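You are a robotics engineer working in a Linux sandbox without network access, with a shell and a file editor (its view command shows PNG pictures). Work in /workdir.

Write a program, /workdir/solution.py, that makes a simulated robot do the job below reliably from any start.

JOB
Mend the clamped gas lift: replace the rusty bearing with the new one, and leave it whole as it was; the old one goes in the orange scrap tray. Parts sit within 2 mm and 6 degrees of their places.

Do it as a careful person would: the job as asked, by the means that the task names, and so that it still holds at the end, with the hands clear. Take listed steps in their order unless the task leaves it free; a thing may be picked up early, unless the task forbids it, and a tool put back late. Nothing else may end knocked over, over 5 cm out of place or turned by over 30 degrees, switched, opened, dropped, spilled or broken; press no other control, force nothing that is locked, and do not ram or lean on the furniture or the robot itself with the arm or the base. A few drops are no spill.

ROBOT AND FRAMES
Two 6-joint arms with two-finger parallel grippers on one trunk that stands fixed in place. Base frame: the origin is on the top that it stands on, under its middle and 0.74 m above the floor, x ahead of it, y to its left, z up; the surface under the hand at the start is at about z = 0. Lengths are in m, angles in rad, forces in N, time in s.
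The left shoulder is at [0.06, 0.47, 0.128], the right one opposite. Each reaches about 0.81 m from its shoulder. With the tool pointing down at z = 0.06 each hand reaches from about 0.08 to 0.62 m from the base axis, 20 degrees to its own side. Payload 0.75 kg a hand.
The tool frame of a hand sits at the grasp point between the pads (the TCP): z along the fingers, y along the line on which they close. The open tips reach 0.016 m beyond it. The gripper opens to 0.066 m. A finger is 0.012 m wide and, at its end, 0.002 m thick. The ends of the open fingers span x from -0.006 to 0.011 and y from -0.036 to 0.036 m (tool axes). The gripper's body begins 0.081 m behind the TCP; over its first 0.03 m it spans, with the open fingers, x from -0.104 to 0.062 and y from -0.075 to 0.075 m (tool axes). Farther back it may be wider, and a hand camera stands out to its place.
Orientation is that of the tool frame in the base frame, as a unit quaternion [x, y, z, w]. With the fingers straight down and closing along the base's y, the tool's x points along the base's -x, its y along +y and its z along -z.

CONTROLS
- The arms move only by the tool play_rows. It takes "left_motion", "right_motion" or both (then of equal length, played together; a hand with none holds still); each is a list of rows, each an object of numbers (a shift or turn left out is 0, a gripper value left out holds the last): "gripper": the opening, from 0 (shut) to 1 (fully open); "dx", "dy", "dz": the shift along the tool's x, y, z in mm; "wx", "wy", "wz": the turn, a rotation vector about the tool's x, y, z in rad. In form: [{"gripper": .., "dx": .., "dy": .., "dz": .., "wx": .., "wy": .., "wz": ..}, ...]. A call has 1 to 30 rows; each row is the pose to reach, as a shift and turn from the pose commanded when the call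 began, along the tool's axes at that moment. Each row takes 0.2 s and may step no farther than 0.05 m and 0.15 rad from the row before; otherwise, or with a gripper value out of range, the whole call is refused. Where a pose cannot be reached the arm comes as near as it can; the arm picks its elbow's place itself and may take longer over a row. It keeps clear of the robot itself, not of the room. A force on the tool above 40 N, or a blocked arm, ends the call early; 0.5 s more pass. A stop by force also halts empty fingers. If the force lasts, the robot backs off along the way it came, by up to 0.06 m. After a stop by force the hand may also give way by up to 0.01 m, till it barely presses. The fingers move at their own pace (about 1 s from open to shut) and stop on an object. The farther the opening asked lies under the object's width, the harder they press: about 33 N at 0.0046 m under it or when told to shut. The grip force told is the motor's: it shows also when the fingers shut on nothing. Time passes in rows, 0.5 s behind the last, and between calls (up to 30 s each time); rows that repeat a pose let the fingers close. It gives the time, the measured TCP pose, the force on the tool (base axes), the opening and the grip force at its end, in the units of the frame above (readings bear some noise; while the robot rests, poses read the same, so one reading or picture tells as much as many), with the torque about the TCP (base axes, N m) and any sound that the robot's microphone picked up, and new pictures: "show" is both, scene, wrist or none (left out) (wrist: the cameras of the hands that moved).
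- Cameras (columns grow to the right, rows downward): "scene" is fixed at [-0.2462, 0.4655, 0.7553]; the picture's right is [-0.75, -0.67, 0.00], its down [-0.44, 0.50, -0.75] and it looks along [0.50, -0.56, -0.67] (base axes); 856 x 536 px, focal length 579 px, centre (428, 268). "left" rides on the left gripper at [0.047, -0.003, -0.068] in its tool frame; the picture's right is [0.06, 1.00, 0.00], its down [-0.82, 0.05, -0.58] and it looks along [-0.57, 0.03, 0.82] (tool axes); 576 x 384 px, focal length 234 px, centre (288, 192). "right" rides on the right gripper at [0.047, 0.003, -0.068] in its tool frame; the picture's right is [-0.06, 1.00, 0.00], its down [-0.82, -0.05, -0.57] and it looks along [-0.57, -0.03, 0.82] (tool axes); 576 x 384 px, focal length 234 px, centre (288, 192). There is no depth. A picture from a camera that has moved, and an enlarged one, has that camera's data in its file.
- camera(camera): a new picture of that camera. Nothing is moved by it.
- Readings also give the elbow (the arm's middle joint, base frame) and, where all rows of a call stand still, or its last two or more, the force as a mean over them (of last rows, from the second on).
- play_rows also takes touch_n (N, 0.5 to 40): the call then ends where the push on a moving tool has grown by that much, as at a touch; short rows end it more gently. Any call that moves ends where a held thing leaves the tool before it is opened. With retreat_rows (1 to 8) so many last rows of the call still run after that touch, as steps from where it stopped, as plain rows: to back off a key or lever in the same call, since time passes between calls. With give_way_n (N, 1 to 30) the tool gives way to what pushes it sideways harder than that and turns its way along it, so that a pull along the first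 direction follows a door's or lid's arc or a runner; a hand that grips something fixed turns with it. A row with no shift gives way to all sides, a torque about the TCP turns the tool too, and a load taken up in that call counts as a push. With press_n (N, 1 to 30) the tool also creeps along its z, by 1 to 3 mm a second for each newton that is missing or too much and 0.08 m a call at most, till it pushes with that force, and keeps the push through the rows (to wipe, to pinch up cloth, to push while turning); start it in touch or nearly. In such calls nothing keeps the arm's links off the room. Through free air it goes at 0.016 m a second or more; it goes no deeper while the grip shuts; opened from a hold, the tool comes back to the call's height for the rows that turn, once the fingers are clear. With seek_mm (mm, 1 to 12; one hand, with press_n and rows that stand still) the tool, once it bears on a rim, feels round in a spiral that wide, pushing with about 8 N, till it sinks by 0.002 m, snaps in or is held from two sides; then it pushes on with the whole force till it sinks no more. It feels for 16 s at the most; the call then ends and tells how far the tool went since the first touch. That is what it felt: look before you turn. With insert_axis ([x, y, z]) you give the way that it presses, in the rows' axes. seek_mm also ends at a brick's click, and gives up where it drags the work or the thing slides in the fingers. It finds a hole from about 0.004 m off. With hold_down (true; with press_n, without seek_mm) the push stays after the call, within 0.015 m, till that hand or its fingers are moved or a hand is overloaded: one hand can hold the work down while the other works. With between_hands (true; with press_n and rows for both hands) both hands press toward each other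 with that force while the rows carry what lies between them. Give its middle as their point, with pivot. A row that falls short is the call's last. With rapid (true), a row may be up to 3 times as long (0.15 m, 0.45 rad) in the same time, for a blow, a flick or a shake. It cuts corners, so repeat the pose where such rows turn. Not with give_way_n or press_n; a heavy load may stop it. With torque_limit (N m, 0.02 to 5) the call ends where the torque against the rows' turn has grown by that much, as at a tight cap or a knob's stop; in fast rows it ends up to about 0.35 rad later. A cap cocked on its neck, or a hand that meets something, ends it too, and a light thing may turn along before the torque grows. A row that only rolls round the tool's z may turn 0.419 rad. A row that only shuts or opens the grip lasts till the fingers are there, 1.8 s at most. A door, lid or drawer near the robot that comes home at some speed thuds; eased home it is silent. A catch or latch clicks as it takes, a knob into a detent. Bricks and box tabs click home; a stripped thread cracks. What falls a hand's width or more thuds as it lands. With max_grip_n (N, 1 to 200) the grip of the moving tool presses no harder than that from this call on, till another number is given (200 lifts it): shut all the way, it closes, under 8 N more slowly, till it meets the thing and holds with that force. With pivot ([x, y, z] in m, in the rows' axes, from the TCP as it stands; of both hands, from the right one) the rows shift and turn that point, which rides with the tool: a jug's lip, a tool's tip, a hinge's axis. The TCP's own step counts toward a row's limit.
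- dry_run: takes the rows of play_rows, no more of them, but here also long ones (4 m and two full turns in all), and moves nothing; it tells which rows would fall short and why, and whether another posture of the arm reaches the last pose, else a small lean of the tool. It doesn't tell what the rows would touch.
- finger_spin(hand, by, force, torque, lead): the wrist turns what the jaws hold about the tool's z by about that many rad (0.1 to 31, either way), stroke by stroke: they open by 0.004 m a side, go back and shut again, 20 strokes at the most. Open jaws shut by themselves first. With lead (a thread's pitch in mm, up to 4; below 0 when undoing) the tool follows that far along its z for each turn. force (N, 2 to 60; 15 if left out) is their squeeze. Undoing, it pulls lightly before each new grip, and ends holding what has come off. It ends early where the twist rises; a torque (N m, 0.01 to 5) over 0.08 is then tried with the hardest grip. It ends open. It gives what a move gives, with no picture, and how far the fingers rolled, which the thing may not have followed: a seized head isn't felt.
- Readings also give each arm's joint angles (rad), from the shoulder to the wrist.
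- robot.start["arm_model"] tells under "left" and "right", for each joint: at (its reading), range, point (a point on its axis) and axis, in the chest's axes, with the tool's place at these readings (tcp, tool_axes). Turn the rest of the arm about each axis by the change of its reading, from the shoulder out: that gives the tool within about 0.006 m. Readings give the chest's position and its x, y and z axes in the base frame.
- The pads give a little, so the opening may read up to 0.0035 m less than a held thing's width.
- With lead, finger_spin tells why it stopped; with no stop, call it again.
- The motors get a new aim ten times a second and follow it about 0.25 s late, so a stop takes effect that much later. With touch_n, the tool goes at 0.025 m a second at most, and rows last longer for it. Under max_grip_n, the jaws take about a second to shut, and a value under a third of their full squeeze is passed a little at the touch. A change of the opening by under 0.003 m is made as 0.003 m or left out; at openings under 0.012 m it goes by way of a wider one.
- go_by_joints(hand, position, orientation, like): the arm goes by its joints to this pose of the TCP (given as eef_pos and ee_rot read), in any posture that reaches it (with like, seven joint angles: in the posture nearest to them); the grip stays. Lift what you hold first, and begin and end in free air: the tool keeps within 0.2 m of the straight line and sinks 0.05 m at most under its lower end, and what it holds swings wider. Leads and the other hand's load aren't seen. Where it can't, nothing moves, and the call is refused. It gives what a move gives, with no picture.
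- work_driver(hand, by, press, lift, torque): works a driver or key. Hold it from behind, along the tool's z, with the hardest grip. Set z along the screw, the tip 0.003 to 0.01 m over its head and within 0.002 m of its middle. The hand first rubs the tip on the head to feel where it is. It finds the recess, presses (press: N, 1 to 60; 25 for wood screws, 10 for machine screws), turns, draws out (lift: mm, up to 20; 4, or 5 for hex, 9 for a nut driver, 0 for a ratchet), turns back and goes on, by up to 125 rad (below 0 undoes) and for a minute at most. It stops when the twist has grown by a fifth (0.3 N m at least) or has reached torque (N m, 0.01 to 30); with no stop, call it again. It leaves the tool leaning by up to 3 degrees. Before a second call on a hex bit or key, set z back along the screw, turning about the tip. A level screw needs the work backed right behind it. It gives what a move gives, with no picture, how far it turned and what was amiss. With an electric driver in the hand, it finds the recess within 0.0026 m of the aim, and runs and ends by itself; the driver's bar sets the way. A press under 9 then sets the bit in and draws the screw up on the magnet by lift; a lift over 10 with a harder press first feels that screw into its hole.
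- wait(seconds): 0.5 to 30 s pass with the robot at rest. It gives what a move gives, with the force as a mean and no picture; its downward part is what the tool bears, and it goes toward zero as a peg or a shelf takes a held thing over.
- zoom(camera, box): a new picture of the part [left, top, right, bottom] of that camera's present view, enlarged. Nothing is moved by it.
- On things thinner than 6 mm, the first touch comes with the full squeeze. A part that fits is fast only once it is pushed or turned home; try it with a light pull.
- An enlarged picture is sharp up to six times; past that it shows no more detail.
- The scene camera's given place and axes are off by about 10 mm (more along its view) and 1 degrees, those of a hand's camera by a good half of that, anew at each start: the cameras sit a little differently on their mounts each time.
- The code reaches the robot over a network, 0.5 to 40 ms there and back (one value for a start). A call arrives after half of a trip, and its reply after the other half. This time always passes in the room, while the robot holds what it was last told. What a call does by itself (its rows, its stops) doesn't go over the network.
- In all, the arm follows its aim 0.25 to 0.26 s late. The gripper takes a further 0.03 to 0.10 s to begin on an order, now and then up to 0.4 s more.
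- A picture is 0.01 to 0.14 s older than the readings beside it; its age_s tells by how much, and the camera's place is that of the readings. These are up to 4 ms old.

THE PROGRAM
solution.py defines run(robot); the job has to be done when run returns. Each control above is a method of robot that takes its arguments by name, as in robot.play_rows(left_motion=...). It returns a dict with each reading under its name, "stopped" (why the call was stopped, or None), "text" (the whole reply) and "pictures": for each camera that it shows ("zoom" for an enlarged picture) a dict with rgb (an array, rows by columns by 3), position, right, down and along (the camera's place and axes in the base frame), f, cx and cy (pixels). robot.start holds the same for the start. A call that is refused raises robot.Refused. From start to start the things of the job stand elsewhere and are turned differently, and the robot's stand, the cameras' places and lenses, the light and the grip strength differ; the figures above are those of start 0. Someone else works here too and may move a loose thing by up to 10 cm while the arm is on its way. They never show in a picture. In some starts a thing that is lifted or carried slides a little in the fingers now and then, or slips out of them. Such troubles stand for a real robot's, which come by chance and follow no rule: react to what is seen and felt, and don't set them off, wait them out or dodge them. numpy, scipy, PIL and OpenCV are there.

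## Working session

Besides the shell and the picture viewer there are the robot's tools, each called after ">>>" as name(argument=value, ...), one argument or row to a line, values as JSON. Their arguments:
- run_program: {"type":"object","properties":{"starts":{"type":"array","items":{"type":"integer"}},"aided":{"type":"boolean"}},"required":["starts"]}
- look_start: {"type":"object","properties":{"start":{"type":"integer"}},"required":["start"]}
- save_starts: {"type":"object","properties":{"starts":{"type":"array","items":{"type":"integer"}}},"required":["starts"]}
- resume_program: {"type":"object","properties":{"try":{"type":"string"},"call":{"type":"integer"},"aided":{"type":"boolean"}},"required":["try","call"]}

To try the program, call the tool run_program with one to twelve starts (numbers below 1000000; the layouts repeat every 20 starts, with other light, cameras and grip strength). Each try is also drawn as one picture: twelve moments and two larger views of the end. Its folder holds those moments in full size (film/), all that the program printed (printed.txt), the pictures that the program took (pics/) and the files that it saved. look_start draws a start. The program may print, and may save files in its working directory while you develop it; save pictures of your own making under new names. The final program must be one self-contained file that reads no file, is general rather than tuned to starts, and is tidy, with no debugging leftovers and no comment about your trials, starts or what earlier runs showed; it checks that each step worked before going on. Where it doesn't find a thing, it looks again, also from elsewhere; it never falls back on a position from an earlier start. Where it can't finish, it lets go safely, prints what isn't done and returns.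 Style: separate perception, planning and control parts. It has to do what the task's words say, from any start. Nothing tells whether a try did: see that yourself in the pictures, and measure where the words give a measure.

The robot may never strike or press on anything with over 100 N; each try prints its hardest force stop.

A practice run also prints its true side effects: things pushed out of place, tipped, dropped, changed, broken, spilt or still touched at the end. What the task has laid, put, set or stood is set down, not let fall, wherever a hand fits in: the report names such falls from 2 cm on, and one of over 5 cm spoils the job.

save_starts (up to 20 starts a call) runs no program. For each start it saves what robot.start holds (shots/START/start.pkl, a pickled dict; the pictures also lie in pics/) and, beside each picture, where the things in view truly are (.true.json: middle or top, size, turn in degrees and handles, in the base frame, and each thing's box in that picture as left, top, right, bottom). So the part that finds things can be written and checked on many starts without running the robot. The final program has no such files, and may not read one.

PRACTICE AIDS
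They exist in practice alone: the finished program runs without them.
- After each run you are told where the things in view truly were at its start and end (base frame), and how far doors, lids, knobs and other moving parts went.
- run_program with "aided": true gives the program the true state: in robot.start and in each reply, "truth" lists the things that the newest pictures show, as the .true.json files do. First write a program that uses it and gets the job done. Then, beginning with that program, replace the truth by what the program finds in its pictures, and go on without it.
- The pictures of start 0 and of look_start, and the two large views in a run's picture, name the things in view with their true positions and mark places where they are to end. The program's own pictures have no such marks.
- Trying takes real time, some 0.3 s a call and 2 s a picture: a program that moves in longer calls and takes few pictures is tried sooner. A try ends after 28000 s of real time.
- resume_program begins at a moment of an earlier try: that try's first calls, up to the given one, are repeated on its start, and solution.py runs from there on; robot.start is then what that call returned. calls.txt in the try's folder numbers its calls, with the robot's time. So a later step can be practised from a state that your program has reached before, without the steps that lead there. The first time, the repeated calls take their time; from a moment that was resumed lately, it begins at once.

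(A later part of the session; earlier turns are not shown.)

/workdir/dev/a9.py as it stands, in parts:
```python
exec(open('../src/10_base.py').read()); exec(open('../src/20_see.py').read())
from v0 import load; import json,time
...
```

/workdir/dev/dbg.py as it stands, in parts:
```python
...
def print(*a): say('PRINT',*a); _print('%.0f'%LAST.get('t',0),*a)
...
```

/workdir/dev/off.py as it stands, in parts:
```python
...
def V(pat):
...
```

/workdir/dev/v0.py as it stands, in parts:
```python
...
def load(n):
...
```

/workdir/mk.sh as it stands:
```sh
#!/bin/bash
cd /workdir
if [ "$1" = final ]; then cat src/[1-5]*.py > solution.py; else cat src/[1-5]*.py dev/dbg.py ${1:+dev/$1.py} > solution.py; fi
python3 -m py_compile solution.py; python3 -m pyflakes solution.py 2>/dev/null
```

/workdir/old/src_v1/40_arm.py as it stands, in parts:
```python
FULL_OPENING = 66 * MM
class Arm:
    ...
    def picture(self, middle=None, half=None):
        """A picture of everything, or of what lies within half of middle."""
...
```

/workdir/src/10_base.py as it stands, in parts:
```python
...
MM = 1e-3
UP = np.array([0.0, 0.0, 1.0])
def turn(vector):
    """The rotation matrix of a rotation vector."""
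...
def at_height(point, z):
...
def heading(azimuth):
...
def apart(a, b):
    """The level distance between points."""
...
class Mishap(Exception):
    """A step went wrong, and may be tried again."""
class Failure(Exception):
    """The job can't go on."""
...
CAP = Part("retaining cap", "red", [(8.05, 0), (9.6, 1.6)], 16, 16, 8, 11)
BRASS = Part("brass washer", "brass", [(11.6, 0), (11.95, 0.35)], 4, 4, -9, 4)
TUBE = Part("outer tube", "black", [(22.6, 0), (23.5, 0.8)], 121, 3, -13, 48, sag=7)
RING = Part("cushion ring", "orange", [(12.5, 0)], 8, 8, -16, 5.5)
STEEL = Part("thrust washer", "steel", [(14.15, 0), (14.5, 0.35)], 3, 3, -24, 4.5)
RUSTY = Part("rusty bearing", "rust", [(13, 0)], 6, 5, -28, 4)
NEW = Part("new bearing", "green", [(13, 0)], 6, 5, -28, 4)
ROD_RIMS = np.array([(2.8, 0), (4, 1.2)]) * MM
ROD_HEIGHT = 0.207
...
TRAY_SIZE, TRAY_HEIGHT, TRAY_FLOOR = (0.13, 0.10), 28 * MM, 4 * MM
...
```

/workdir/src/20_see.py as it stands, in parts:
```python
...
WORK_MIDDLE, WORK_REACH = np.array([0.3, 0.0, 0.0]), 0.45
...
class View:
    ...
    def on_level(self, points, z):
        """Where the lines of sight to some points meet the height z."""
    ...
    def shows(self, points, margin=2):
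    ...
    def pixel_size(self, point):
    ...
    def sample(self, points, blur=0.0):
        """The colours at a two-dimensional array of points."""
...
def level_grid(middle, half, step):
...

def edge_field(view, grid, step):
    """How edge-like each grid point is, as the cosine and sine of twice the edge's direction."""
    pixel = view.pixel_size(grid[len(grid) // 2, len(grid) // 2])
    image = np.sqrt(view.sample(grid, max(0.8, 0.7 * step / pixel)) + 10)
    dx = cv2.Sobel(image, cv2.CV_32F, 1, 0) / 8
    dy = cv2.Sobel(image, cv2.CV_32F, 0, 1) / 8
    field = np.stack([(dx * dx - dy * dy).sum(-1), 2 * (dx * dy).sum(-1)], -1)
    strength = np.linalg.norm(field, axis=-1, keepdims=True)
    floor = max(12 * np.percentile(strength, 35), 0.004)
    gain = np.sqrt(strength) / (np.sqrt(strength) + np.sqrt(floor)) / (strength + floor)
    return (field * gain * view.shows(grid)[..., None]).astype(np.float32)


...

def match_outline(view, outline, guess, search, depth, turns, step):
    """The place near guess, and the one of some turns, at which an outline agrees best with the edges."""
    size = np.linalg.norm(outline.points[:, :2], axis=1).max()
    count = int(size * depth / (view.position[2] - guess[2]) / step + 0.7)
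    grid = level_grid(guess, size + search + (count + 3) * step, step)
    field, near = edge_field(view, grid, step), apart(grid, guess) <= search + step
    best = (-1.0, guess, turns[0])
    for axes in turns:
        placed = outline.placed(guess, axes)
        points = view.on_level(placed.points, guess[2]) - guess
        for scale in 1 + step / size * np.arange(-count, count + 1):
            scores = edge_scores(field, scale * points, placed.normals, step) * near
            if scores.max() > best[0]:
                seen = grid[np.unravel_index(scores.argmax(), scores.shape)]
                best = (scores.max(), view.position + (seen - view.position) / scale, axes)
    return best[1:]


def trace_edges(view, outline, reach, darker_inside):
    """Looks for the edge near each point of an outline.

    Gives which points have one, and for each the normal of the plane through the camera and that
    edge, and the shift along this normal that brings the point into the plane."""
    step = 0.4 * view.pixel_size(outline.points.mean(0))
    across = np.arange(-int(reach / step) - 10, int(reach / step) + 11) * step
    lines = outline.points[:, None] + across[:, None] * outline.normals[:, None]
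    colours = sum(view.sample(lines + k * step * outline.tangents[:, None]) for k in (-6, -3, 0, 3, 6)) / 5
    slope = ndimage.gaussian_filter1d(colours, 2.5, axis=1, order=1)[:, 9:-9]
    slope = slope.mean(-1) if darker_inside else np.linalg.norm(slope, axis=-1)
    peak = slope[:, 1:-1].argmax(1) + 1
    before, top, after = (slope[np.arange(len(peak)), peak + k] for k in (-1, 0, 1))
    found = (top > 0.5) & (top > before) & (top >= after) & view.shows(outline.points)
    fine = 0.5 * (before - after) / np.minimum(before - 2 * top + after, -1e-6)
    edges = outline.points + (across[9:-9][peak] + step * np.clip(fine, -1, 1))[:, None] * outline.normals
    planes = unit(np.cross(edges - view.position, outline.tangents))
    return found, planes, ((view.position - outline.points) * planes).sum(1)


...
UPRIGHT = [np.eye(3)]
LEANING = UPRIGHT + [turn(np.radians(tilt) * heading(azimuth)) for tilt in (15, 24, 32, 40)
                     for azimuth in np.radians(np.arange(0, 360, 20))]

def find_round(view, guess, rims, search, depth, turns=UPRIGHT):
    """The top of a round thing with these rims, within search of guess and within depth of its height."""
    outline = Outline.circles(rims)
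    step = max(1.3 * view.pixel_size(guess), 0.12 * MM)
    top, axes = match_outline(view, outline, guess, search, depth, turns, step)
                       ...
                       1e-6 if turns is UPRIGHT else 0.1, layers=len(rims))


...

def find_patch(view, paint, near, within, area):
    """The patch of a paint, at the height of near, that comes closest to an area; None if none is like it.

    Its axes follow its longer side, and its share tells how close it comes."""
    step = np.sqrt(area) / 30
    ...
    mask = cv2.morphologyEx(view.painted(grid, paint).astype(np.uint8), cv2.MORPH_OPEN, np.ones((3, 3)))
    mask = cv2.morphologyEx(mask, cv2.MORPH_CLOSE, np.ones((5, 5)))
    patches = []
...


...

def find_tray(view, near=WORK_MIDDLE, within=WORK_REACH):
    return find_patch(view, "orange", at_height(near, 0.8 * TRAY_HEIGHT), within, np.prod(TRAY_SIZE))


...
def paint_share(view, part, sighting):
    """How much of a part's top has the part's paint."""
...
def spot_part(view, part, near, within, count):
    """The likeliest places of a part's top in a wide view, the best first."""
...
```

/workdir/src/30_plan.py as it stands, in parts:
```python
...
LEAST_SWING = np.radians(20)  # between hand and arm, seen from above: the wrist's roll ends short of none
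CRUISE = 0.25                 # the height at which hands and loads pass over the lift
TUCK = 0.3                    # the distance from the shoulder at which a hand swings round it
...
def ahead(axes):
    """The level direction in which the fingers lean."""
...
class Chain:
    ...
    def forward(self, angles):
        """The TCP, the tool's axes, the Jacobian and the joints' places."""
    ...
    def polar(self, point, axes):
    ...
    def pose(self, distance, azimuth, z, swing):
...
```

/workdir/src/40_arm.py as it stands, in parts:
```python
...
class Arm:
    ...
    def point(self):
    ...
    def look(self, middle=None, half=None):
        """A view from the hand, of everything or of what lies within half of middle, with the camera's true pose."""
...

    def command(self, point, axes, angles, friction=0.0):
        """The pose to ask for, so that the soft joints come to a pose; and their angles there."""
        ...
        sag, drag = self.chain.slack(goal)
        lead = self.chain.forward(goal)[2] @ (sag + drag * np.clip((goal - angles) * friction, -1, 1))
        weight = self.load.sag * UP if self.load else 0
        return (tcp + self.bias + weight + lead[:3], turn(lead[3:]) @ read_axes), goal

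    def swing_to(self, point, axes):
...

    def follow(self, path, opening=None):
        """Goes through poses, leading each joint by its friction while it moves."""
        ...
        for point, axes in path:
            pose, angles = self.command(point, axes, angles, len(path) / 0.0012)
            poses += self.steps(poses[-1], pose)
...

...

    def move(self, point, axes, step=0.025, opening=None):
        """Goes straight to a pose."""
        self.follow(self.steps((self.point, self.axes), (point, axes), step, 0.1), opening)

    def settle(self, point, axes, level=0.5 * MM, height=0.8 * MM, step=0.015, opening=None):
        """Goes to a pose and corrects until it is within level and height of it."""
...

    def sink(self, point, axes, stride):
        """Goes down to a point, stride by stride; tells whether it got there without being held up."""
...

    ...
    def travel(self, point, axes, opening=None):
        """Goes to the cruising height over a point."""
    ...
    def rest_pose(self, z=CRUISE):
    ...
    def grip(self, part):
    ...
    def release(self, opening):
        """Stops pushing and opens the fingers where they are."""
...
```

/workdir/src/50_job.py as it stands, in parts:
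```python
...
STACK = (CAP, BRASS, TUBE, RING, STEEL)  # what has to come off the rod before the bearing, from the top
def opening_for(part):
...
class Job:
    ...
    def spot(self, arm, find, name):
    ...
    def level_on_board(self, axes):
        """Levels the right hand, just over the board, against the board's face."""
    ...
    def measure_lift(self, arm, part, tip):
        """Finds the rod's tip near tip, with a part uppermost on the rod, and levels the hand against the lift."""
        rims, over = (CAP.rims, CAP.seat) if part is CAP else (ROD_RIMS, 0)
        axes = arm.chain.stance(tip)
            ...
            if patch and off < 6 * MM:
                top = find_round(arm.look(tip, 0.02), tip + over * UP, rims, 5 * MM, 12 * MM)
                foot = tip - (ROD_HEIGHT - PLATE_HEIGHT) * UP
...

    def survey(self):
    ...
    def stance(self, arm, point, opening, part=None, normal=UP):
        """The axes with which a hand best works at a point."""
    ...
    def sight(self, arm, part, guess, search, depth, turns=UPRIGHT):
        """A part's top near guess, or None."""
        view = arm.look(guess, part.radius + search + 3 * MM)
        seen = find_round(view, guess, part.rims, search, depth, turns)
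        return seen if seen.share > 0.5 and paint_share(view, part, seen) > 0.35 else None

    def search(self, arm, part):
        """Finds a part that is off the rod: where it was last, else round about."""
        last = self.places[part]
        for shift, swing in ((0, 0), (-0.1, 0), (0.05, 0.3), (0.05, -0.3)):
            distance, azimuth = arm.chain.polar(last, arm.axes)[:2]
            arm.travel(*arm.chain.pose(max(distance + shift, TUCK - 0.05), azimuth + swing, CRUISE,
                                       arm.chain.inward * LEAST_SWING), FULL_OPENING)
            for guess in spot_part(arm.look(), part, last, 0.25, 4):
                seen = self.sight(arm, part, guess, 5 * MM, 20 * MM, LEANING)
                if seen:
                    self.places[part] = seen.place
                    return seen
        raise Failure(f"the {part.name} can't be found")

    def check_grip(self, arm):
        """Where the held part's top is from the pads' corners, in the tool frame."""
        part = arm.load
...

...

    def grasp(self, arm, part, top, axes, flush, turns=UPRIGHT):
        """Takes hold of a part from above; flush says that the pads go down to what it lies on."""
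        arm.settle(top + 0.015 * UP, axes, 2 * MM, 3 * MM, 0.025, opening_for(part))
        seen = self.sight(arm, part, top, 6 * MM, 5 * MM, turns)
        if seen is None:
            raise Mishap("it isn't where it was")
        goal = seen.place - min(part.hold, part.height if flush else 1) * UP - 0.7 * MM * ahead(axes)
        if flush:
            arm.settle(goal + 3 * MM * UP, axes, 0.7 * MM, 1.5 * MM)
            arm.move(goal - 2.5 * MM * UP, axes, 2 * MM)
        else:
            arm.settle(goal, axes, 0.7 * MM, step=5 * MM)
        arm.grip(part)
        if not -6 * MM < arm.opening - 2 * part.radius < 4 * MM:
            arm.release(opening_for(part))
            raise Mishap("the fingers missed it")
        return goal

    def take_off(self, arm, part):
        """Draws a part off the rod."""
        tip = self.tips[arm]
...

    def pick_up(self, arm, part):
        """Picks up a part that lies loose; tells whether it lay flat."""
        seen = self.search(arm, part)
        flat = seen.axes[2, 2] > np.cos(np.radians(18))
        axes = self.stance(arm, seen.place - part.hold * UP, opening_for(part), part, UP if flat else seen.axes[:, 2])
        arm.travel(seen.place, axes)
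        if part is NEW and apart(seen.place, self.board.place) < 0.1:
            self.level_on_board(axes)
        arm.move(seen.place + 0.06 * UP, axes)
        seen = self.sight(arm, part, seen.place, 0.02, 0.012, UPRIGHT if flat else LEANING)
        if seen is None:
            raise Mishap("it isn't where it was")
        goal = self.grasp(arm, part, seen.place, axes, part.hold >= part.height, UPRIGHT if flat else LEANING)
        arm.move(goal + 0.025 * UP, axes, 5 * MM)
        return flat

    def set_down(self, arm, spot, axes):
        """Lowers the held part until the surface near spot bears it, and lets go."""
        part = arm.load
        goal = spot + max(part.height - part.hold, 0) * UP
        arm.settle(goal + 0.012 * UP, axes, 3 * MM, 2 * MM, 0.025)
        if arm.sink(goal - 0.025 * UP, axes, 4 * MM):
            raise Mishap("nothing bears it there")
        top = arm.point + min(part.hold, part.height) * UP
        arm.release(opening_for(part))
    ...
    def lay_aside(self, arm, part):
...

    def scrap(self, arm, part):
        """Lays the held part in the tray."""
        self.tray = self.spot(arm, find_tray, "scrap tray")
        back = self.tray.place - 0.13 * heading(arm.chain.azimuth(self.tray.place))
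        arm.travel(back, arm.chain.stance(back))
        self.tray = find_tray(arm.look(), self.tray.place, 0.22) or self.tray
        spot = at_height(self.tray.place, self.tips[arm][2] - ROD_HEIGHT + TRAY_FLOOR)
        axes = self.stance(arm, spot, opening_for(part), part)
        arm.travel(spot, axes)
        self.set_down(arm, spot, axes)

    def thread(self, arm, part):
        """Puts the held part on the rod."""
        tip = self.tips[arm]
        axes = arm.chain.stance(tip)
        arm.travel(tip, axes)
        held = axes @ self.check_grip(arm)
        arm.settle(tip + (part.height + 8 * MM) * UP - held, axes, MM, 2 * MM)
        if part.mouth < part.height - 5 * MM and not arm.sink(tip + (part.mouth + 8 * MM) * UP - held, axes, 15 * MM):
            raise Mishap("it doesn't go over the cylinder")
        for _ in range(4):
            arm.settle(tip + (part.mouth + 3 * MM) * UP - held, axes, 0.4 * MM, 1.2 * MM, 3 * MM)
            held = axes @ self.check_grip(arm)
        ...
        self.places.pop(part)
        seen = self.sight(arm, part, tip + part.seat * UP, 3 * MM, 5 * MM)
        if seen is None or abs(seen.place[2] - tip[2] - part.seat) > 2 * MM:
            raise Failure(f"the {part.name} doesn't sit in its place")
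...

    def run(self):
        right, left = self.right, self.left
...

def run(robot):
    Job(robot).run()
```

View /workdir/m.png

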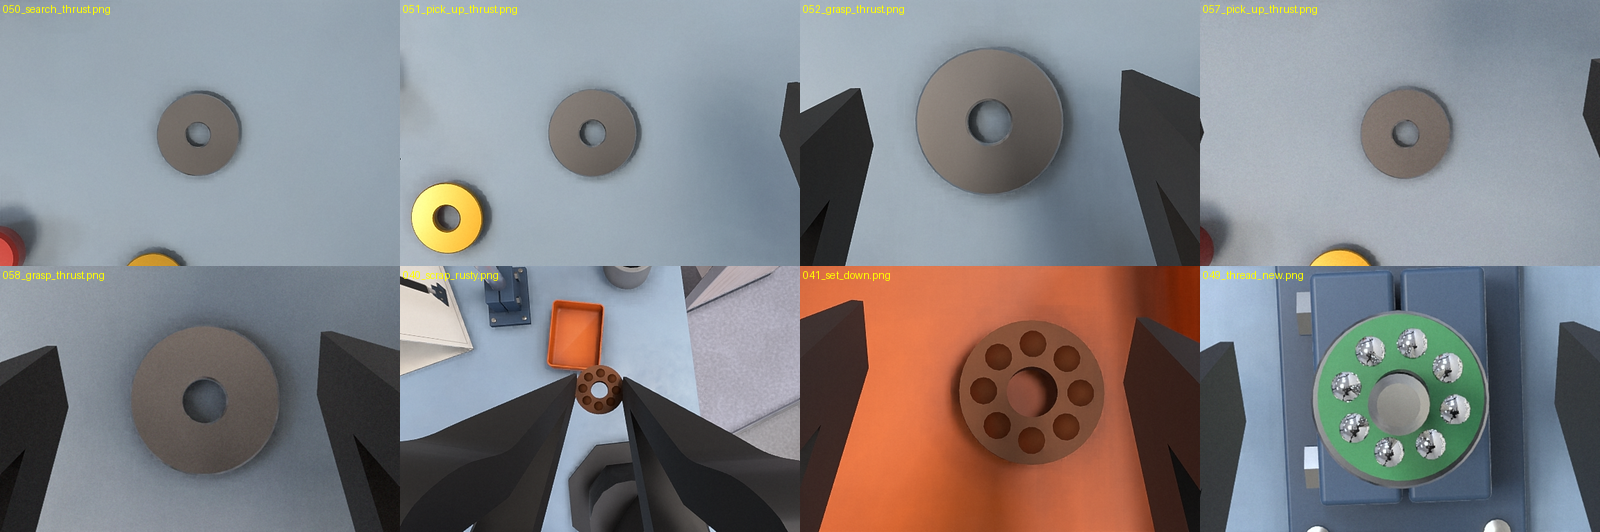

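```bash
cd /workdir && python3 - <<'E'
def sub(f,a,b,n=1):
    s=open(f).read(); assert s.count(a)>=1,(f,a); open(f,'w').write(s.replace(a,b) if n==0 else s.replace(a,b,n))
def between(f,a,b,new):
    s=open(f).read(); i=s.index(a); j=s.index(b,i); open(f,'w').write(s[:i]+new+s[j:])
f='src/40_arm.py'
sub(f,"    def command(self, point, axes, angles, friction=0.0):","    def command(self, point, axes, angles, friction=0.0, lead=1.0):")
sub(f,"""        lead = self.chain.forward(goal)[2] @ (sag + drag * np.clip((goal - angles) * friction, -1, 1))
        weight = self.load.sag * UP if self.load else 0
        return (tcp + self.bias + weight + lead[:3], turn(lead[3:]) @ read_axes), goal
""","""        extra = self.chain.forward(goal)[2] @ (sag + lead * drag * np.clip((goal - angles) * friction, -1, 1))
        weight = self.load.sag * UP if self.load else 0
        return (tcp + self.bias + weight + extra[:3], turn(extra[3:]) @ read_axes), goal
""")
sub(f,"def follow(self, path, opening=None):","def follow(self, path, opening=None, lead=1.0):")
sub(f,"len(path) / 0.0012)","len(path) / 0.0012, lead)")
sub(f,"def move(self, point, axes, step=0.025, opening=None):","def move(self, point, axes, step=0.025, opening=None, lead=1.0):")
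sub(f,"step, 0.1), opening)","step, 0.1), opening, lead)")
between(f,"    def settle(","    def sink(",'''    def settle(self, point, axes, level=0.8 * MM, height=MM, step=0.015, opening=None):
        """Goes to a pose and corrects until it is within level and height of it, more gently after an overshoot."""
        lead = 1.0
        for _ in range(8):
            before = point - self.point
            self.move(point, axes, step, opening, lead)
            miss = point - self.point
            if miss @ before < -0.5 * before @ before:
                lead *= 0.75
            else:
                self.bias += np.clip(0.7 * miss - 0.35 * np.clip(miss, -1.5 * MM, 1.5 * MM), -3 * MM, 3 * MM)
                self.bias = np.clip(self.bias, -12 * MM, 12 * MM)
            if np.hypot(*miss[:2]) < level and abs(miss[2]) < height:
                break
        if np.linalg.norm(miss) > max(4 * MM, 2 * height):
            raise Mishap("the hand doesn't get to its place")

''')
f='src/50_job.py'
between(f,"    def search(","    def check_grip(",'''    def search(self, arm, part):
        """Finds a part that is off the rod: where it was last, else round about."""
        last = self.places[part]
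        for shift, swing in ((0, 0), (-0.1, 0), (0.05, 0.3), (0.05, -0.3)):
            distance, azimuth = arm.chain.polar(last, arm.axes)[:2]
            arm.travel(*arm.chain.pose(max(distance + shift, TUCK - 0.05), azimuth + swing, CRUISE,
                                       arm.chain.inward * LEAST_SWING), FULL_OPENING)
            view = arm.look()
            for guess in spot_part(view, part, last, 0.25, 4):
                seen = self.sight(arm, part, guess, 5 * MM, 20 * MM, LEANING)
                if seen:
                    self.places[part] = view.on_level(seen.place, last[2])
                    return
        raise Failure(f"the {part.name} can't be found")

''')
between(f,"    def grasp(","    def take_off(",'''    def grasp(self, arm, part, top, axes, flush, turns=UPRIGHT):
        """Takes hold of a part from above; flush says that the pads feel their way down to what it lies on."""
        arm.settle(top + 0.015 * UP, axes, 2 * MM, 3 * MM, 0.025, opening_for(part))
        seen = self.sight(arm, part, top, 6 * MM, 8 * MM, turns)
        if seen is None:
            raise Mishap("it isn't where it was")
        goal = seen.place - part.hold * UP - MM * ahead(axes)
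        if flush and not arm.sink(seen.place - (part.height + 0.012) * UP - MM * ahead(axes), axes, 4 * MM):
            goal[2] = arm.point[2]
            arm.settle(goal + 2.5 * MM * UP, axes, height=1.5 * MM)
            arm.move(goal - 1.5 * MM * UP, axes, 2 * MM)
        else:
            arm.settle(goal, axes, step=5 * MM)
        arm.grip(part)
        if not -6 * MM < arm.opening - 2 * part.radius < 4 * MM:
            arm.release(opening_for(part))
            raise Mishap("the fingers missed it")
        return goal

''')
between(f,"    def pick_up(","    def set_down(",'''    def pick_up(self, arm, part):
        """Picks up a part that lies loose; tells whether it lay flat."""
        self.search(arm, part)
        top = self.places[part]
        axes = self.stance(arm, top - part.hold * UP, opening_for(part), part)
        arm.travel(top, axes)
        if apart(top, self.board.place) < 0.1:
            self.level_on_board(axes)
        arm.move(top + 0.06 * UP, axes)
        turns = UPRIGHT if apart(top, self.berths[part]) < 0.02 else LEANING
        seen = self.sight(arm, part, top, 0.02, 0.02, turns)
        if seen is None:
            raise Mishap("it isn't where it was")
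        flat = seen.axes[2, 2] > np.cos(np.radians(20))
        if not flat:
            axes = self.stance(arm, seen.place - part.hold * UP, opening_for(part), part, seen.axes[:, 2])
            arm.travel(seen.place, axes)
            arm.move(seen.place + 0.06 * UP, axes)
            seen = self.sight(arm, part, seen.place, 0.02, 0.01, turns) or seen
        goal = self.grasp(arm, part, seen.place, axes, part.hold >= part.height, UPRIGHT if flat else LEANING)
        arm.move(goal + 0.025 * UP, axes, 5 * MM)
        return flat

''')
between(f,"    def scrap(","    def thread(",'''    def scrap(self, arm, part):
        """Lays the held part in the middle of the tray."""
        self.tray = self.spot(arm, find_tray, "scrap tray")
        back = self.tray.place - 0.13 * heading(arm.chain.azimuth(self.tray.place))
        arm.travel(back, arm.chain.stance(back))
        self.tray = find_tray(arm.look(), self.tray.place, 0.22) or self.tray
        floor = self.tips[arm][2] - ROD_HEIGHT + TRAY_FLOOR
        axes = self.stance(arm, at_height(self.tray.place, floor), opening_for(part), part)
        arm.travel(self.tray.place, axes)
        for _ in range(3):
            arm.move(at_height(self.tray.place, floor + 0.07), axes)
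            tray = find_tray(arm.look(), self.tray.place, 0.15)
            if tray is None or apart(tray.place, arm.point) > 0.04:
                break
            self.tray = tray
            if apart(tray.place, arm.point) < 8 * MM:
                return self.set_down(arm, at_height(tray.place, floor), axes)
        raise Mishap("the tray isn't where it was")

''')
sub(f,"axes, 0.4 * MM, 1.2 * MM, 3 * MM)","axes, 0.6 * MM, 1.2 * MM, 3 * MM)")
sub(f,"""        seen = self.sight(arm, part, tip + part.seat * UP, 3 * MM, 5 * MM)
        if seen is None or abs(seen.place[2] - tip[2] - part.seat) > 2 * MM:""","""        seen = self.sight(arm, part, tip + part.seat * UP, 3 * MM, 8 * MM)
        if seen is None or abs(seen.place[2] - tip[2] - part.seat) > 4 * MM:""")
between(f,"    def run(self):","def run(robot):",'''    def bring(self, arm, part, deliver):
        """Takes a part from wherever it is and delivers it, beginning again after a mishap."""
        for _ in range(5):
            try:
                if arm.load is None and part not in self.places:
                    self.take_off(arm, part)
                while arm.load is None:
                    if not self.pick_up(arm, part):
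                        self.lay_aside(arm, part)
                return deliver(arm, part)
            except Mishap as mishap:
                print(f"A mishap with the {part.name}: {mishap}")
                if arm.load and arm.opening < arm.width - 6 * MM or "left the tool" in str(mishap):
                    arm.load = None
                    self.places[part] = at_height(arm.point, self.board.place[2] + part.height)
        raise Failure(f"the {part.name} can't be handled")

    def run(self):
        right, left = self.right, self.left
        self.survey()
        for part in STACK:
            self.bring(right, part, self.lay_aside)
        right.travel(*right.rest_pose())
        self.measure_lift(left, RUSTY, self.tips[right])
        self.bring(left, RUSTY, self.scrap)
        left.travel(*left.rest_pose())
        for part in (NEW,) + STACK[::-1]:
            self.bring(right, part, self.thread)
        right.travel(*right.rest_pose())


''')
E
./mk.sh
```

```text
(no output)
```

>>> run_program(
  starts=[0,1,2,3],
  aided=true,
)

```text
start 0: the program ran to its end; ended at 342 s after 218 calls; force stops 0; side effects: none; picture: runs/016_start0/film.png
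truly, at the start (base frame, m): new bearing middle [0.23, -0.131, 0.01], turned -106.0 degrees; outer tube middle [0.25, 0.05, 0.133], turned -90.0 degrees; brass washer middle [0.25, 0.05, 0.196], turned -90.0 degrees; retaining cap middle [0.25, 0.05, 0.207], turned -90.0 degrees; orange scrap tray top [0.119, 0.151, 0.004], turned -100.0 degrees; leaflet middle [0.475, -0.024, 0.133], turned -74.0 degrees; orange scrap tray middle [0.119, 0.151, 0.014], turned -100.0 degrees
truly, at the end (base frame, m): rubber bumper middle [0.25, 0.05, 0.135], turned -90.0 degrees; thrust washer middle [0.25, 0.05, 0.171], turned -96.0 degrees; new bearing middle [0.25, 0.05, 0.176], turned -99.0 degrees; thrust washer middle [0.463, -0.54, 0.002], turned -173.0 degrees; cushion ring middle [0.407, -0.416, 0.004], turned -152.0 degrees; outer tube middle [0.553, -0.469, 0.061], turned -159.0 degrees; brass washer middle [0.408, -0.531, 0.002], turned -148.0 degrees; retaining cap middle [0.415, -0.472, 0.008], turned -159.0 degrees; rusty bearing middle [0.117, 0.143, 0.008], turned -114.0 degrees; orange scrap tray top [0.122, 0.149, 0.004], turned -100.0 degrees; leaflet middle [0.475, -0.024, 0.133], turned -74.0 degrees; orange scrap tray middle [0.122, 0.149, 0.014], turned -100.0 degrees
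342 EXC  
  File "solution.py", line 1146, in w
    try: r=fn(*a,**k)
           ~~^^^^^^^^
  File "solution.py", line 1077, in thread
    raise Failure(f"the {part.name} doesn't sit in its place")
<run_path>.Failure: the new bearing doesn't sit in its place

342 END cpu 12

start 1: the program ran to its end; ended at 352 s after 221 calls; force stops 0; side effects: none; picture: runs/016_start1/film.png
truly, at the start (base frame, m): new bearing middle [0.284, -0.262, 0.01], turned -87.0 degrees; outer tube middle [0.3, -0.1, 0.133], turned -90.0 degrees; brass washer middle [0.3, -0.1, 0.196], turned -90.0 degrees; retaining cap middle [0.3, -0.1, 0.207], turned -90.0 degrees; orange scrap tray top [0.225, 0.099, 0.004], turned -59.0 degrees; leaflet middle [0.552, -0.043, 0.133], turned -72.0 degrees
truly, at the end (base frame, m): rubber bumper middle [0.3, -0.1, 0.135], turned -90.0 degrees; thrust washer middle [0.3, -0.1, 0.171], turned -91.0 degrees; new bearing middle [0.3, -0.1, 0.176], turned -31.0 degrees; thrust washer middle [0.467, -0.528, 0.002], turned -134.0 degrees; cushion ring middle [0.405, -0.407, 0.004], turned -125.0 degrees; outer tube middle [0.554, -0.463, 0.061], turned -153.0 degrees; brass washer middle [0.413, -0.518, 0.002], turned -144.0 degrees; retaining cap middle [0.415, -0.462, 0.008], turned -146.0 degrees; rusty bearing middle [0.23, 0.095, 0.008], turned -86.0 degrees; orange scrap tray top [0.228, 0.098, 0.004], turned -60.0 degrees; leaflet middle [0.552, -0.043, 0.133], turned -72.0 degrees; orange scrap tray middle [0.228, 0.098, 0.014], turned -60.0 degrees
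264 A mishap with the rusty bearing: the tray isn't where it was
352 EXC  
  File "solution.py", line 1146, in w
    try: r=fn(*a,**k)
           ~~^^^^^^^^
  File "solution.py", line 1077, in thread
    raise Failure(f"the {part.name} doesn't sit in its place")
<run_path>.Failure: the new bearing doesn't sit in its place

352 END cpu 13

start 2: the program ran to its end; ended at 341 s after 216 calls; force stops 0; side effects: none; picture: runs/016_start2/film.png
truly, at the start (base frame, m): new bearing middle [0.205, -0.21, 0.022], turned -90.0 degrees; outer tube middle [0.25, -0.05, 0.133], turned -90.0 degrees; brass washer middle [0.25, -0.05, 0.196], turned -90.0 degrees; retaining cap middle [0.25, -0.05, 0.207], turned -90.0 degrees; orange scrap tray top [0.203, 0.181, 0.004], turned -62.0 degrees; orange scrap tray middle [0.203, 0.181, 0.014], turned -62.0 degrees
truly, at the end (base frame, m): rubber bumper middle [0.25, -0.05, 0.135], turned -90.0 degrees; thrust washer middle [0.25, -0.05, 0.171], turned -95.0 degrees; new bearing middle [0.25, -0.05, 0.177], turned -85.0 degrees; cushion ring middle [0.415, -0.417, 0.004], turned -150.0 degrees; rusty bearing middle [0.207, 0.172, 0.008], turned -90.0 degrees; orange scrap tray top [0.208, 0.178, 0.004], turned -64.0 degrees; leaflet middle [0.477, -0.002, 0.133], turned -98.0 degrees; orange scrap tray middle [0.208, 0.178, 0.014], turned -64.0 degrees
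265 A mishap with the rusty bearing: the tray isn't where it was
341 EXC  
  File "solution.py", line 1146, in w
    try: r=fn(*a,**k)
           ~~^^^^^^^^
  File "solution.py", line 1077, in thread
    raise Failure(f"the {part.name} doesn't sit in its place")
<run_path>.Failure: the new bearing doesn't sit in its place

341 END cpu 13

start 3: the program ran to its end; ended at 430 s after 277 calls; force stops 0; side effects: none; picture: runs/016_start3/film.png
truly, at the start (base frame, m): new bearing middle [0.287, -0.206, 0.015], turned -99.0 degrees; outer tube middle [0.3, 0.0, 0.133], turned -90.0 degrees; brass washer middle [0.3, 0.0, 0.196], turned -90.0 degrees; retaining cap middle [0.3, 0.0, 0.207], turned -90.0 degrees; orange scrap tray top [0.316, 0.17, 0.004], turned -65.0 degrees; orange scrap tray middle [0.316, 0.17, 0.014], turned -65.0 degrees
truly, at the end (base frame, m): rubber bumper middle [0.3, 0.0, 0.135], turned -90.0 degrees; thrust washer middle [0.3, 0.0, 0.171], turned -90.0 degrees; new bearing middle [0.3, 0.0, 0.176], turned -20.0 degrees; outer tube middle [0.557, -0.466, 0.061], turned -156.0 degrees; rusty bearing middle [0.322, 0.167, 0.008], turned -68.0 degrees; orange scrap tray top [0.318, 0.168, 0.004], turned -65.0 degrees; orange scrap tray middle [0.318, 0.168, 0.014], turned -65.0 degrees; leaflet middle [0.562, -0.053, 0.133], turned -91.0 degrees
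285 A mishap with the rusty bearing: the tray isn't where it was
430 EXC  
  File "solution.py", line 1146, in w
    try: r=fn(*a,**k)
           ~~^^^^^^^^
  File "solution.py", line 1077, in thread
    raise Failure(f"the {part.name} doesn't sit in its place")
<run_path>.Failure: the new bearing doesn't sit in its place

430 END cpu 21
```

```bash
cd /workdir && for s in 0 1 2 3; do sed -n '/THREAD right new/,/Traceback/p' runs/016_start$s/log.txt | grep -E "find_round|pic" | tail -2| cut -c1-200; done; sed -n '/SCRAP left/,/PICK_UP/p' runs/016_start1/log.txt | cut -c1-200 | head -34; ls runs/016_start1/*scrap*png runs/016_start*/*thread*png
```

```text
 341.9 #218    pic 51 at [254.2  39.6 212.5]
 341.9 #218    find_round [254.1  40.8 169.1] 0.003 0.008 -> <[254.4  40.5 177. ] tilt 0.0 sh 0.95>
 351.5 #221    pic 53 at [ 294.8 -103.3  220.4]
 351.5 #221    find_round [ 295.9 -102.3  178.5] 0.003 0.008 -> <[ 297.6 -103.   184.8] tilt 0.0 sh 0.96>
 340.8 #216    pic 52 at [250.1 -49.3 214.7]
 340.8 #216    find_round [249.5 -50.7 172.8] 0.003 0.008 -> <[249.1 -50.7 179.3] tilt 0.0 sh 0.96>
 430.0 #277    pic 60 at [292.5   2.8 220.4]
 430.0 #277    find_round [293.1   4.3 177.6] 0.003 0.008 -> <[293.8   3.5 185. ] tilt 0.0 sh 0.93>
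 254.3 #160   SCRAP left rusty bearing
 254.3 #160    SPOT left
 254.3 #160     find_patch  -> <[220.7  76.2  22.4] tilt 0.0 sh 0.97>
 254.3 #160    spot  -> <[220.7  76.2  22.4] tilt 0.0 sh 0.97>
 258.0 #161          T rusty bearing [0.171, 0.19, 0.255] tilt 1
 258.0 #162    pic 40 at [171.4 197.3 250.7]
 258.0 #162    find_patch  -> <[216.5  99.1  22.4] tilt 0.0 sh 0.87>
 258.0 #163    stance left [216.5  99.1   2.2] 0.035 rusty bearing -> az-87
 260.2 #164          T rusty bearing [0.216, 0.093, 0.252] tilt 5
 262.8 #165          T rusty bearing [0.218, 0.094, 0.076] tilt 5
 262.8 #166          T rusty bearing [0.217, 0.094, 0.076] tilt 5
 262.8 #166    pic 41 at [218.1  99.3  74.5]
 262.8 #166    find_patch  -> <[226.3 101.4  22.4] tilt 0.0 sh 0.80>
 264.0 #167          T rusty bearing [0.226, 0.096, 0.074] tilt 5
 264.0 #168    pic 42 at [226.7 101.4  73. ]
 264.0 #168    find_patch  -> None
 264.0 #168   PRINT A mishap with the rusty bearing: the tray isn't where it was
 264.0 #168   SCRAP left rusty bearing
 264.0 #168    SPOT left
 264.0 #168     find_patch  -> <[220.7  76.2  22.4] tilt 0.0 sh 0.97>
 264.0 #168    spot  -> <[220.7  76.2  22.4] tilt 0.0 sh 0.97>
 267.0 #169          T rusty bearing [0.172, 0.189, 0.253] tilt 4
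 267.0 #170    pic 43 at [172.3 195.7 250.4]
 267.0 #170    find_patch  -> <[217.5  97.9  22.4] tilt 0.0 sh 0.90>
 267.0 #171    stance left [217.5  97.9   2.2] 0.035 rusty bearing -> az-87
 269.2 #172          T rusty bearing [0.217, 0.092, 0.251] tilt 4
 271.8 #173          T rusty bearing [0.219, 0.092, 0.074] tilt 5
 271.8 #174    pic 44 at [219.9  97.8  72.6]
 271.8 #174    find_patch  -> <[226.3 101.1  22.4] tilt 0.0 sh 0.80>
 271.8 #174    SET_DOWN left [226.3 101.1   2.2] az-87
 273.4 #175           T rusty bearing [0.227, 0.097, 0.019] tilt 5
 274.6 #176           T rusty bearing [0.226, 0.099, 0.015] tilt 5
 274.6 #176     settle 2 [[6.4 3.4 -56.5] [-1.2 0.7 -2.3] [-0.3 -0.7 1.4]] bias [-0.5  0.   0.3]
 276.4 #177           T rusty bearing [0.225, 0.098, 0.011] tilt 5
runs/016_start0/049_thread_new.png
runs/016_start0/050_thread_new.png
runs/016_start0/051_thread_new.png
runs/016_start1/040_scrap_rusty.png
runs/016_start1/041_scrap_rusty.png
runs/016_start1/042_scrap_rusty.png
runs/016_start1/043_scrap_rusty.png
runs/016_start1/044_scrap_rusty.png
runs/016_start1/051_thread_new.png
runs/016_start1/052_thread_new.png
runs/016_start1/053_thread_new.png
runs/016_start2/050_thread_new.png
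runs/016_start2/051_thread_new.png
runs/016_start2/052_thread_new.png
runs/016_start3/058_thread_new.png
runs/016_start3/059_thread_new.png
runs/016_start3/060_thread_new.png
```

```bash
cd /workdir && python3 mont.py m.png 3 500 runs/016_start1/{040,041,042}*.png runs/016_start0/*scrap*.png
```

```text
(no output)
```

View /workdir/m.png

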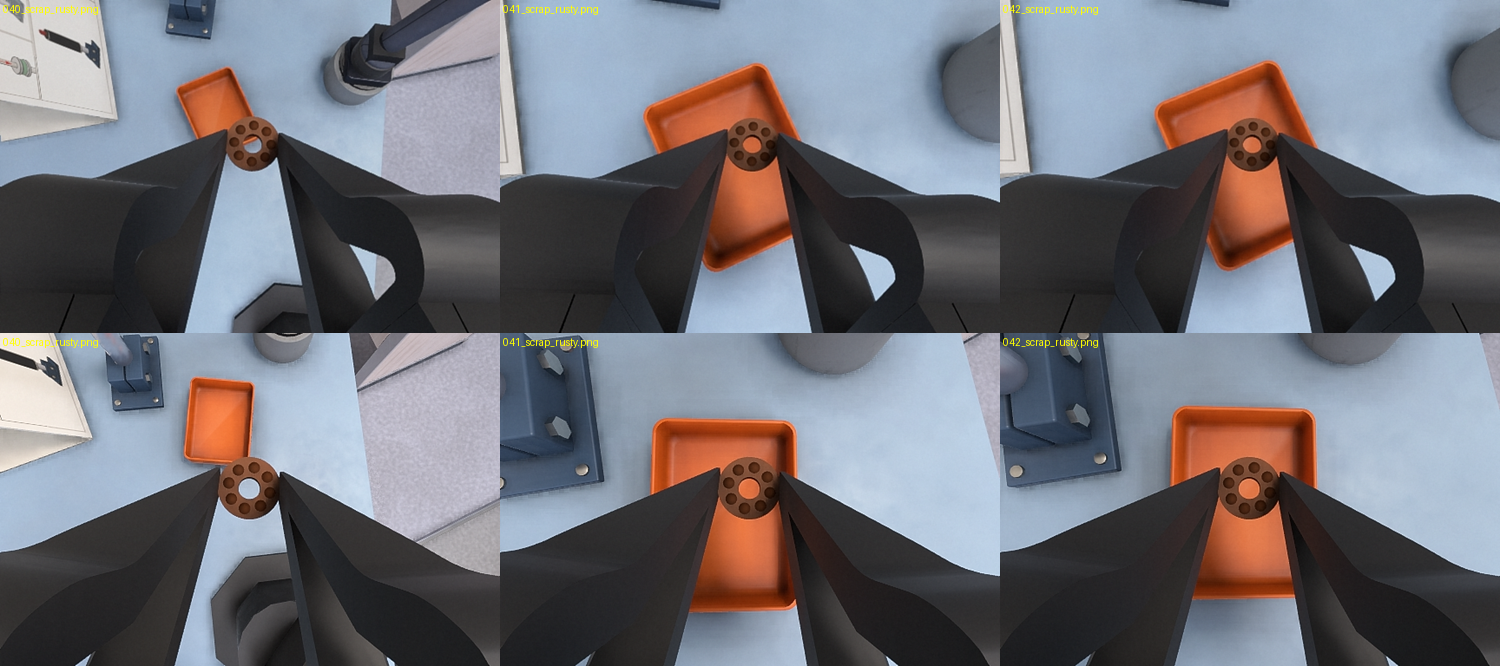

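```bash
cd /workdir && python3 - <<'E'
def sub(f,a,b,n=1):
    s=open(f).read(); assert s.count(a)>=1,(f,a); open(f,'w').write(s.replace(a,b) if n==0 else s.replace(a,b,n))
def between(f,a,b,new):
    s=open(f).read(); i=s.index(a); j=s.index(b,i); open(f,'w').write(s[:i]+new+s[j:])
f='src/20_see.py'
between(f,"def edge_field(","def trace_edges(",'''def edge_field(view, grid, step, paint=None):
    """How edge-like each grid point is, as the cosine and sine of twice the edge's direction; and its paint."""
    pixel = view.pixel_size(grid[len(grid) // 2, len(grid) // 2])
    image = np.sqrt(view.sample(grid, max(0.8, 0.7 * step / pixel)) + 10)
    dx = cv2.Sobel(image, cv2.CV_32F, 1, 0) / 8
    dy = cv2.Sobel(image, cv2.CV_32F, 0, 1) / 8
    field = np.stack([(dx * dx - dy * dy).sum(-1), 2 * (dx * dy).sum(-1)], -1)
    strength = np.linalg.norm(field, axis=-1, keepdims=True)
    floor = max(12 * np.percentile(strength, 35), 0.004)
    gain = np.sqrt(strength) / (np.sqrt(strength) + np.sqrt(floor)) / (strength + floor)
    painted = view.painted(grid, paint) if paint else np.zeros(grid.shape[:2])
    return np.dstack([field * gain * view.shows(grid)[..., None], painted]).astype(np.float32)


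def edge_scores(field, points, normals, step):
    """How well a field agrees with a level outline that has its paint inside, for its middle at each grid point."""
    half = int(1.06 * np.abs(points[:, :2]).max() / step) + 1
    kernel = np.zeros((2 * half + 1, 2 * half + 1, 3), np.float32)
    nx, ny = normals[:, :2].T
    edge = np.column_stack([nx * nx - ny * ny, 2 * nx * ny, 0 * nx])
    for scale, weights in ((1, edge), (0.94, 0.5 * UP), (1.06, -0.5 * UP)):
        columns, rows = np.round(scale * points[:, :2] / step).astype(int).T + half
        np.add.at(kernel, (rows, columns), weights / len(nx))
    return np.pad(cv2.matchTemplate(field, kernel, cv2.TM_CCORR), half)


def match_outline(view, outline, guess, search, depth, turns, step, paint=None):
    """The place near guess, and the one of some turns, at which an outline agrees best with the picture."""
    size = np.linalg.norm(outline.points[:, :2], axis=1).max()
    count = int(size * depth / (view.position[2] - guess[2]) / step + 0.7)
    grid = level_grid(guess, 1.07 * (size + count * step) + search + 3 * step, step)
    field, near = edge_field(view, grid, step, paint), apart(grid, guess) <= search + step
    best = (-1.0, guess, turns[0])
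    for axes in turns:
        placed = outline.placed(guess, axes)
        points = view.on_level(placed.points, guess[2]) - guess
        for scale in 1 + step / size * np.arange(-count, count + 1):
            scores = edge_scores(field, scale * points, placed.normals, step) * near
            if scores.max() > best[0]:
                seen = grid[np.unravel_index(scores.argmax(), scores.shape)]
                best = (scores.max(), view.position + (seen - view.position) / scale, axes)
    return best[1:]


''')
sub(f,"def find_round(view, guess, rims, search, depth, turns=UPRIGHT):","def find_round(view, guess, rims, paint, search, depth, turns=UPRIGHT):")
sub(f,"match_outline(view, outline, guess, search, depth, turns, step)\n    return fit","match_outline(view, outline, guess, search, depth, turns, step, paint)\n    return fit")
sub(f,"def find_patch(view, paint, near, within, area):","def find_patch(view, paint, near, within, area, gap=0.0):")
sub(f,"    Its axes follow its longer side, and its share tells how close it comes.","    Pieces within gap of each other are one. Its axes follow its longer side; its share tells how close it comes.")
sub(f,"cv2.MORPH_CLOSE, np.ones((5, 5)))","cv2.MORPH_CLOSE, np.ones((5 + 2 * int(gap / step / 2),) * 2))")
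sub(f,"def find_tray(view, near=WORK_MIDDLE, within=WORK_REACH):","def find_tray(view, near=WORK_MIDDLE, within=WORK_REACH, gap=0.0):")
sub(f,"within, np.prod(TRAY_SIZE))","within, np.prod(TRAY_SIZE), gap)")
f='src/50_job.py'
sub(f,"find_round(view, guess, part.rims, search","find_round(view, guess, part.rims, part.paint, search")
sub(f,"rims, over = (CAP.rims, CAP.seat) if part is CAP else (ROD_RIMS, 0)","rims, paint, over = (CAP.rims, CAP.paint, CAP.seat) if part is CAP else (ROD_RIMS, None, 0)")
sub(f,"tip + over * UP, rims, 5 * MM","tip + over * UP, rims, paint, 5 * MM")
sub(f,"find_tray(arm.look(), self.tray.place, 0.15)","find_tray(arm.look(), self.tray.place, 0.2, 0.06)")
E
cat > dev/b2.py <<'E'
from off import *
import re
from multiprocessing import Pool
PARTS={p.name.split()[0]:p for p in (CAP,BRASS,TUBE,RING,STEEL,RUSTY,NEW)}
def cases(run):
    L=open(f'/workdir/runs/{run}/log.txt').read().split('\n'); part=None; out=[]
    for i,l in enumerate(L):
        m=re.search(r'[A-Z_]{5,} (?:right|left) (\w+) (cap|washer|tube|ring|bearing)',l)
        if m: part=m.group(1)
        m=re.search(r'pic (\d+) at',l)
        if m: pic=int(m.group(1))
        m=re.search(r'find_round \[(.*?)\] ([\d.]+) ([\d.]+) -> <\[(.*?)\] tilt ([\d.]+) sh ([\d.]+)',l)
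        if m:
            name=glob.glob(f'/workdir/runs/{run}/{pic:03d}_*.png')[0].split('/')[-1][:-4]
            if 'measure_lift' not in name: out.append((run,name,part,np.array(m.group(1).split(),float)*1e-3,float(m.group(2)),float(m.group(3)),np.array(m.group(4).split(),float),float(m.group(5)),float(m.group(6))))
    return out
def one(c):
    run,name,part,g,se,de,old,tilt,sh=c; p=PARTS[part]; v=V(run+'/'+name)
    s=find_round(v,g,p.rims,p.paint,se,de,LEANING if tilt else UPRIGHT)
    return c,s,paint_share(v,p,s)
if __name__=='__main__':
    C=sum([cases(r.split('/')[-1]) for a in sys.argv[1:] for r in sorted(glob.glob('/workdir/runs/'+a+'*'))],[])
    R=Pool(4).map(one,C); lo={}
    for c,s,ps in R:
        lo.setdefault(c[2],[]).append((s.share,ps))
        if np.abs(s.place*1e3-c[6]).max()>0.8 or s.share<.6 or ps<.5: print(c[0],c[1],c[2],'guess z %.1f'%(c[3][2]*1e3),'old',c[6],c[7],c[8],'new',s.place*1e3,'%.0f %.2f %.2f'%(np.degrees(np.arccos(s.axes[2,2])),s.share,ps))
    for k,v in lo.items(): print(k,len(v),np.min(v,0))
E
cd dev && nproc && time python3 b2.py 015 016
```

```text
2
015_start0 019_grasp_brass brass guess z 188.0 old [254.3  40.1 190.1] 0.0 1.0 new [254.45  40.01 191.47] 0 0.86 1.00
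015_start0 021_set_down brass guess z 3.1 old [ 406.5 -526.8    3.1] 0.0 0.0 new [ 406.54 -526.78    3.09] 0 0.00 1.00
015_start1 019_grasp_brass brass guess z 197.4 old [ 297.9 -102.8  199.4] 0.0 1.0 new [ 298.02 -103.08  200.57] 0 0.90 1.00
015_start2 019_grasp_brass brass guess z 192.0 old [248.9 -51.1 193.6] 0.0 1.0 new [249.07 -51.16 194.91] 0 0.86 1.00
015_start2 021_set_down brass guess z 2.5 old [ 409.4 -527.5    4.2] 0.0 0.0 new [ 409.45 -527.5     4.17] 0 0.00 1.00
015_start2 024_set_down outer guess z 118.3 old [ 553.7 -470.5  120.8] 0.0 0.72 new [ 553.91 -470.73  119.04] 0 1.00 1.00
015_start2 026_take_off_cushion cushion guess z 218.8 old [248.8 -50.8 219. ] 0.0 0.92 new [248.72 -50.69 218.01] 0 0.60 1.00
015_start3 018_grasp_brass brass guess z 196.8 old [294.3   4.3 199.9] 0.0 0.86 new [294.12   4.46 198.73] 0 1.00 1.00
015_start3 020_set_down brass guess z 3.7 old [ 412.9 -523.3    7.2] 0.0 0.0 new [ 412.89 -523.33    7.18] 0 0.00 1.00
015_start4 021_set_down brass guess z 2.6 old [ 406.5 -526.5    4.3] 0.0 0.0 new [ 406.52 -526.51    4.35] 0 0.00 1.00
015_start9 023_set_down outer guess z 118.8 old [ 551.  -468.6  121.2] 0.0 0.73 new [ 551.33 -468.46  119.39] 0 1.00 1.00
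015_start9 025_take_off_cushion cushion guess z 224.6 old [ 250.6 -101.8  224.8] 0.0 0.8 new [ 250.69 -101.98  225.74] 0 0.79 1.00
016_start1 021_set_down brass guess z 4.4 old [ 411.4 -524.     4.9] 0.0 1.0 new [ 411.22 -524.31    6.63] 0 0.91 1.00
016_start1 022_grasp_outer outer guess z 193.5 old [ 298.1 -102.6  195.3] 0.0 1.0 new [ 297.89 -102.37  196.8 ] 0 0.72 1.00
016_start1 039_take_off_rusty rusty guess z 222.1 old [303.  -94.5 223.8] 0.0 0.56 new [302.98 -94.49 223.83] 0 0.57 0.97
016_start1 053_thread_new new guess z 178.5 old [ 297.6 -103.   184.8] 0.0 0.96 new [ 297.17 -102.39  180.29] 0 0.90 0.62
016_start2 021_set_down brass guess z 2.5 old [ 408.9 -526.8    4.2] 0.0 0.0 new [ 408.94 -526.81    4.22] 0 0.00 1.00
016_start2 024_set_down outer guess z 119.6 old [ 551.8 -472.   120.7] 0.0 0.71 new [ 551.94 -472.24  118.96] 0 1.00 1.00
016_start2 026_take_off_cushion cushion guess z 218.9 old [249.5 -49.  219.2] 0.0 0.68 new [249.75 -49.07 220.14] 0 0.88 1.00
016_start3 026_set_down cushion guess z 5.3 old [ 410.4 -412.4    6.4] 0.0 0.78 new [ 410.32 -412.7     8.  ] 0 0.99 1.00
016_start3 037_grasp_rusty rusty guess z 176.0 old [296.9   0.4 180.6] 0.0 0.68 new [296.32  -0.56 176.53] 0 0.85 0.83
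016_start3 047_search_new new guess z 12.0 old [ 280.9 -203.4   18.8] 29.8 0.98 new [ 282.24 -203.95   24.26] 20 0.79 0.67
016_start3 052_grasp_new new guess z 19.2 old [ 274.5 -192.2   16.4] 17.5 0.76 new [ 274.45 -192.39   17.3 ] 19 0.79 0.64
retaining 30 [1. 1.]
brass 29 [0. 1.]
outer 27 [0.67 0.62]
cushion 27 [0.6  0.95]
thrust 33 [0.77 1.  ]
rusty 27 [0.57 0.8 ]
new 63 [0.68 0.59]
real	0m50.967s
user	1m27.593s
sys	0m1.748s
```

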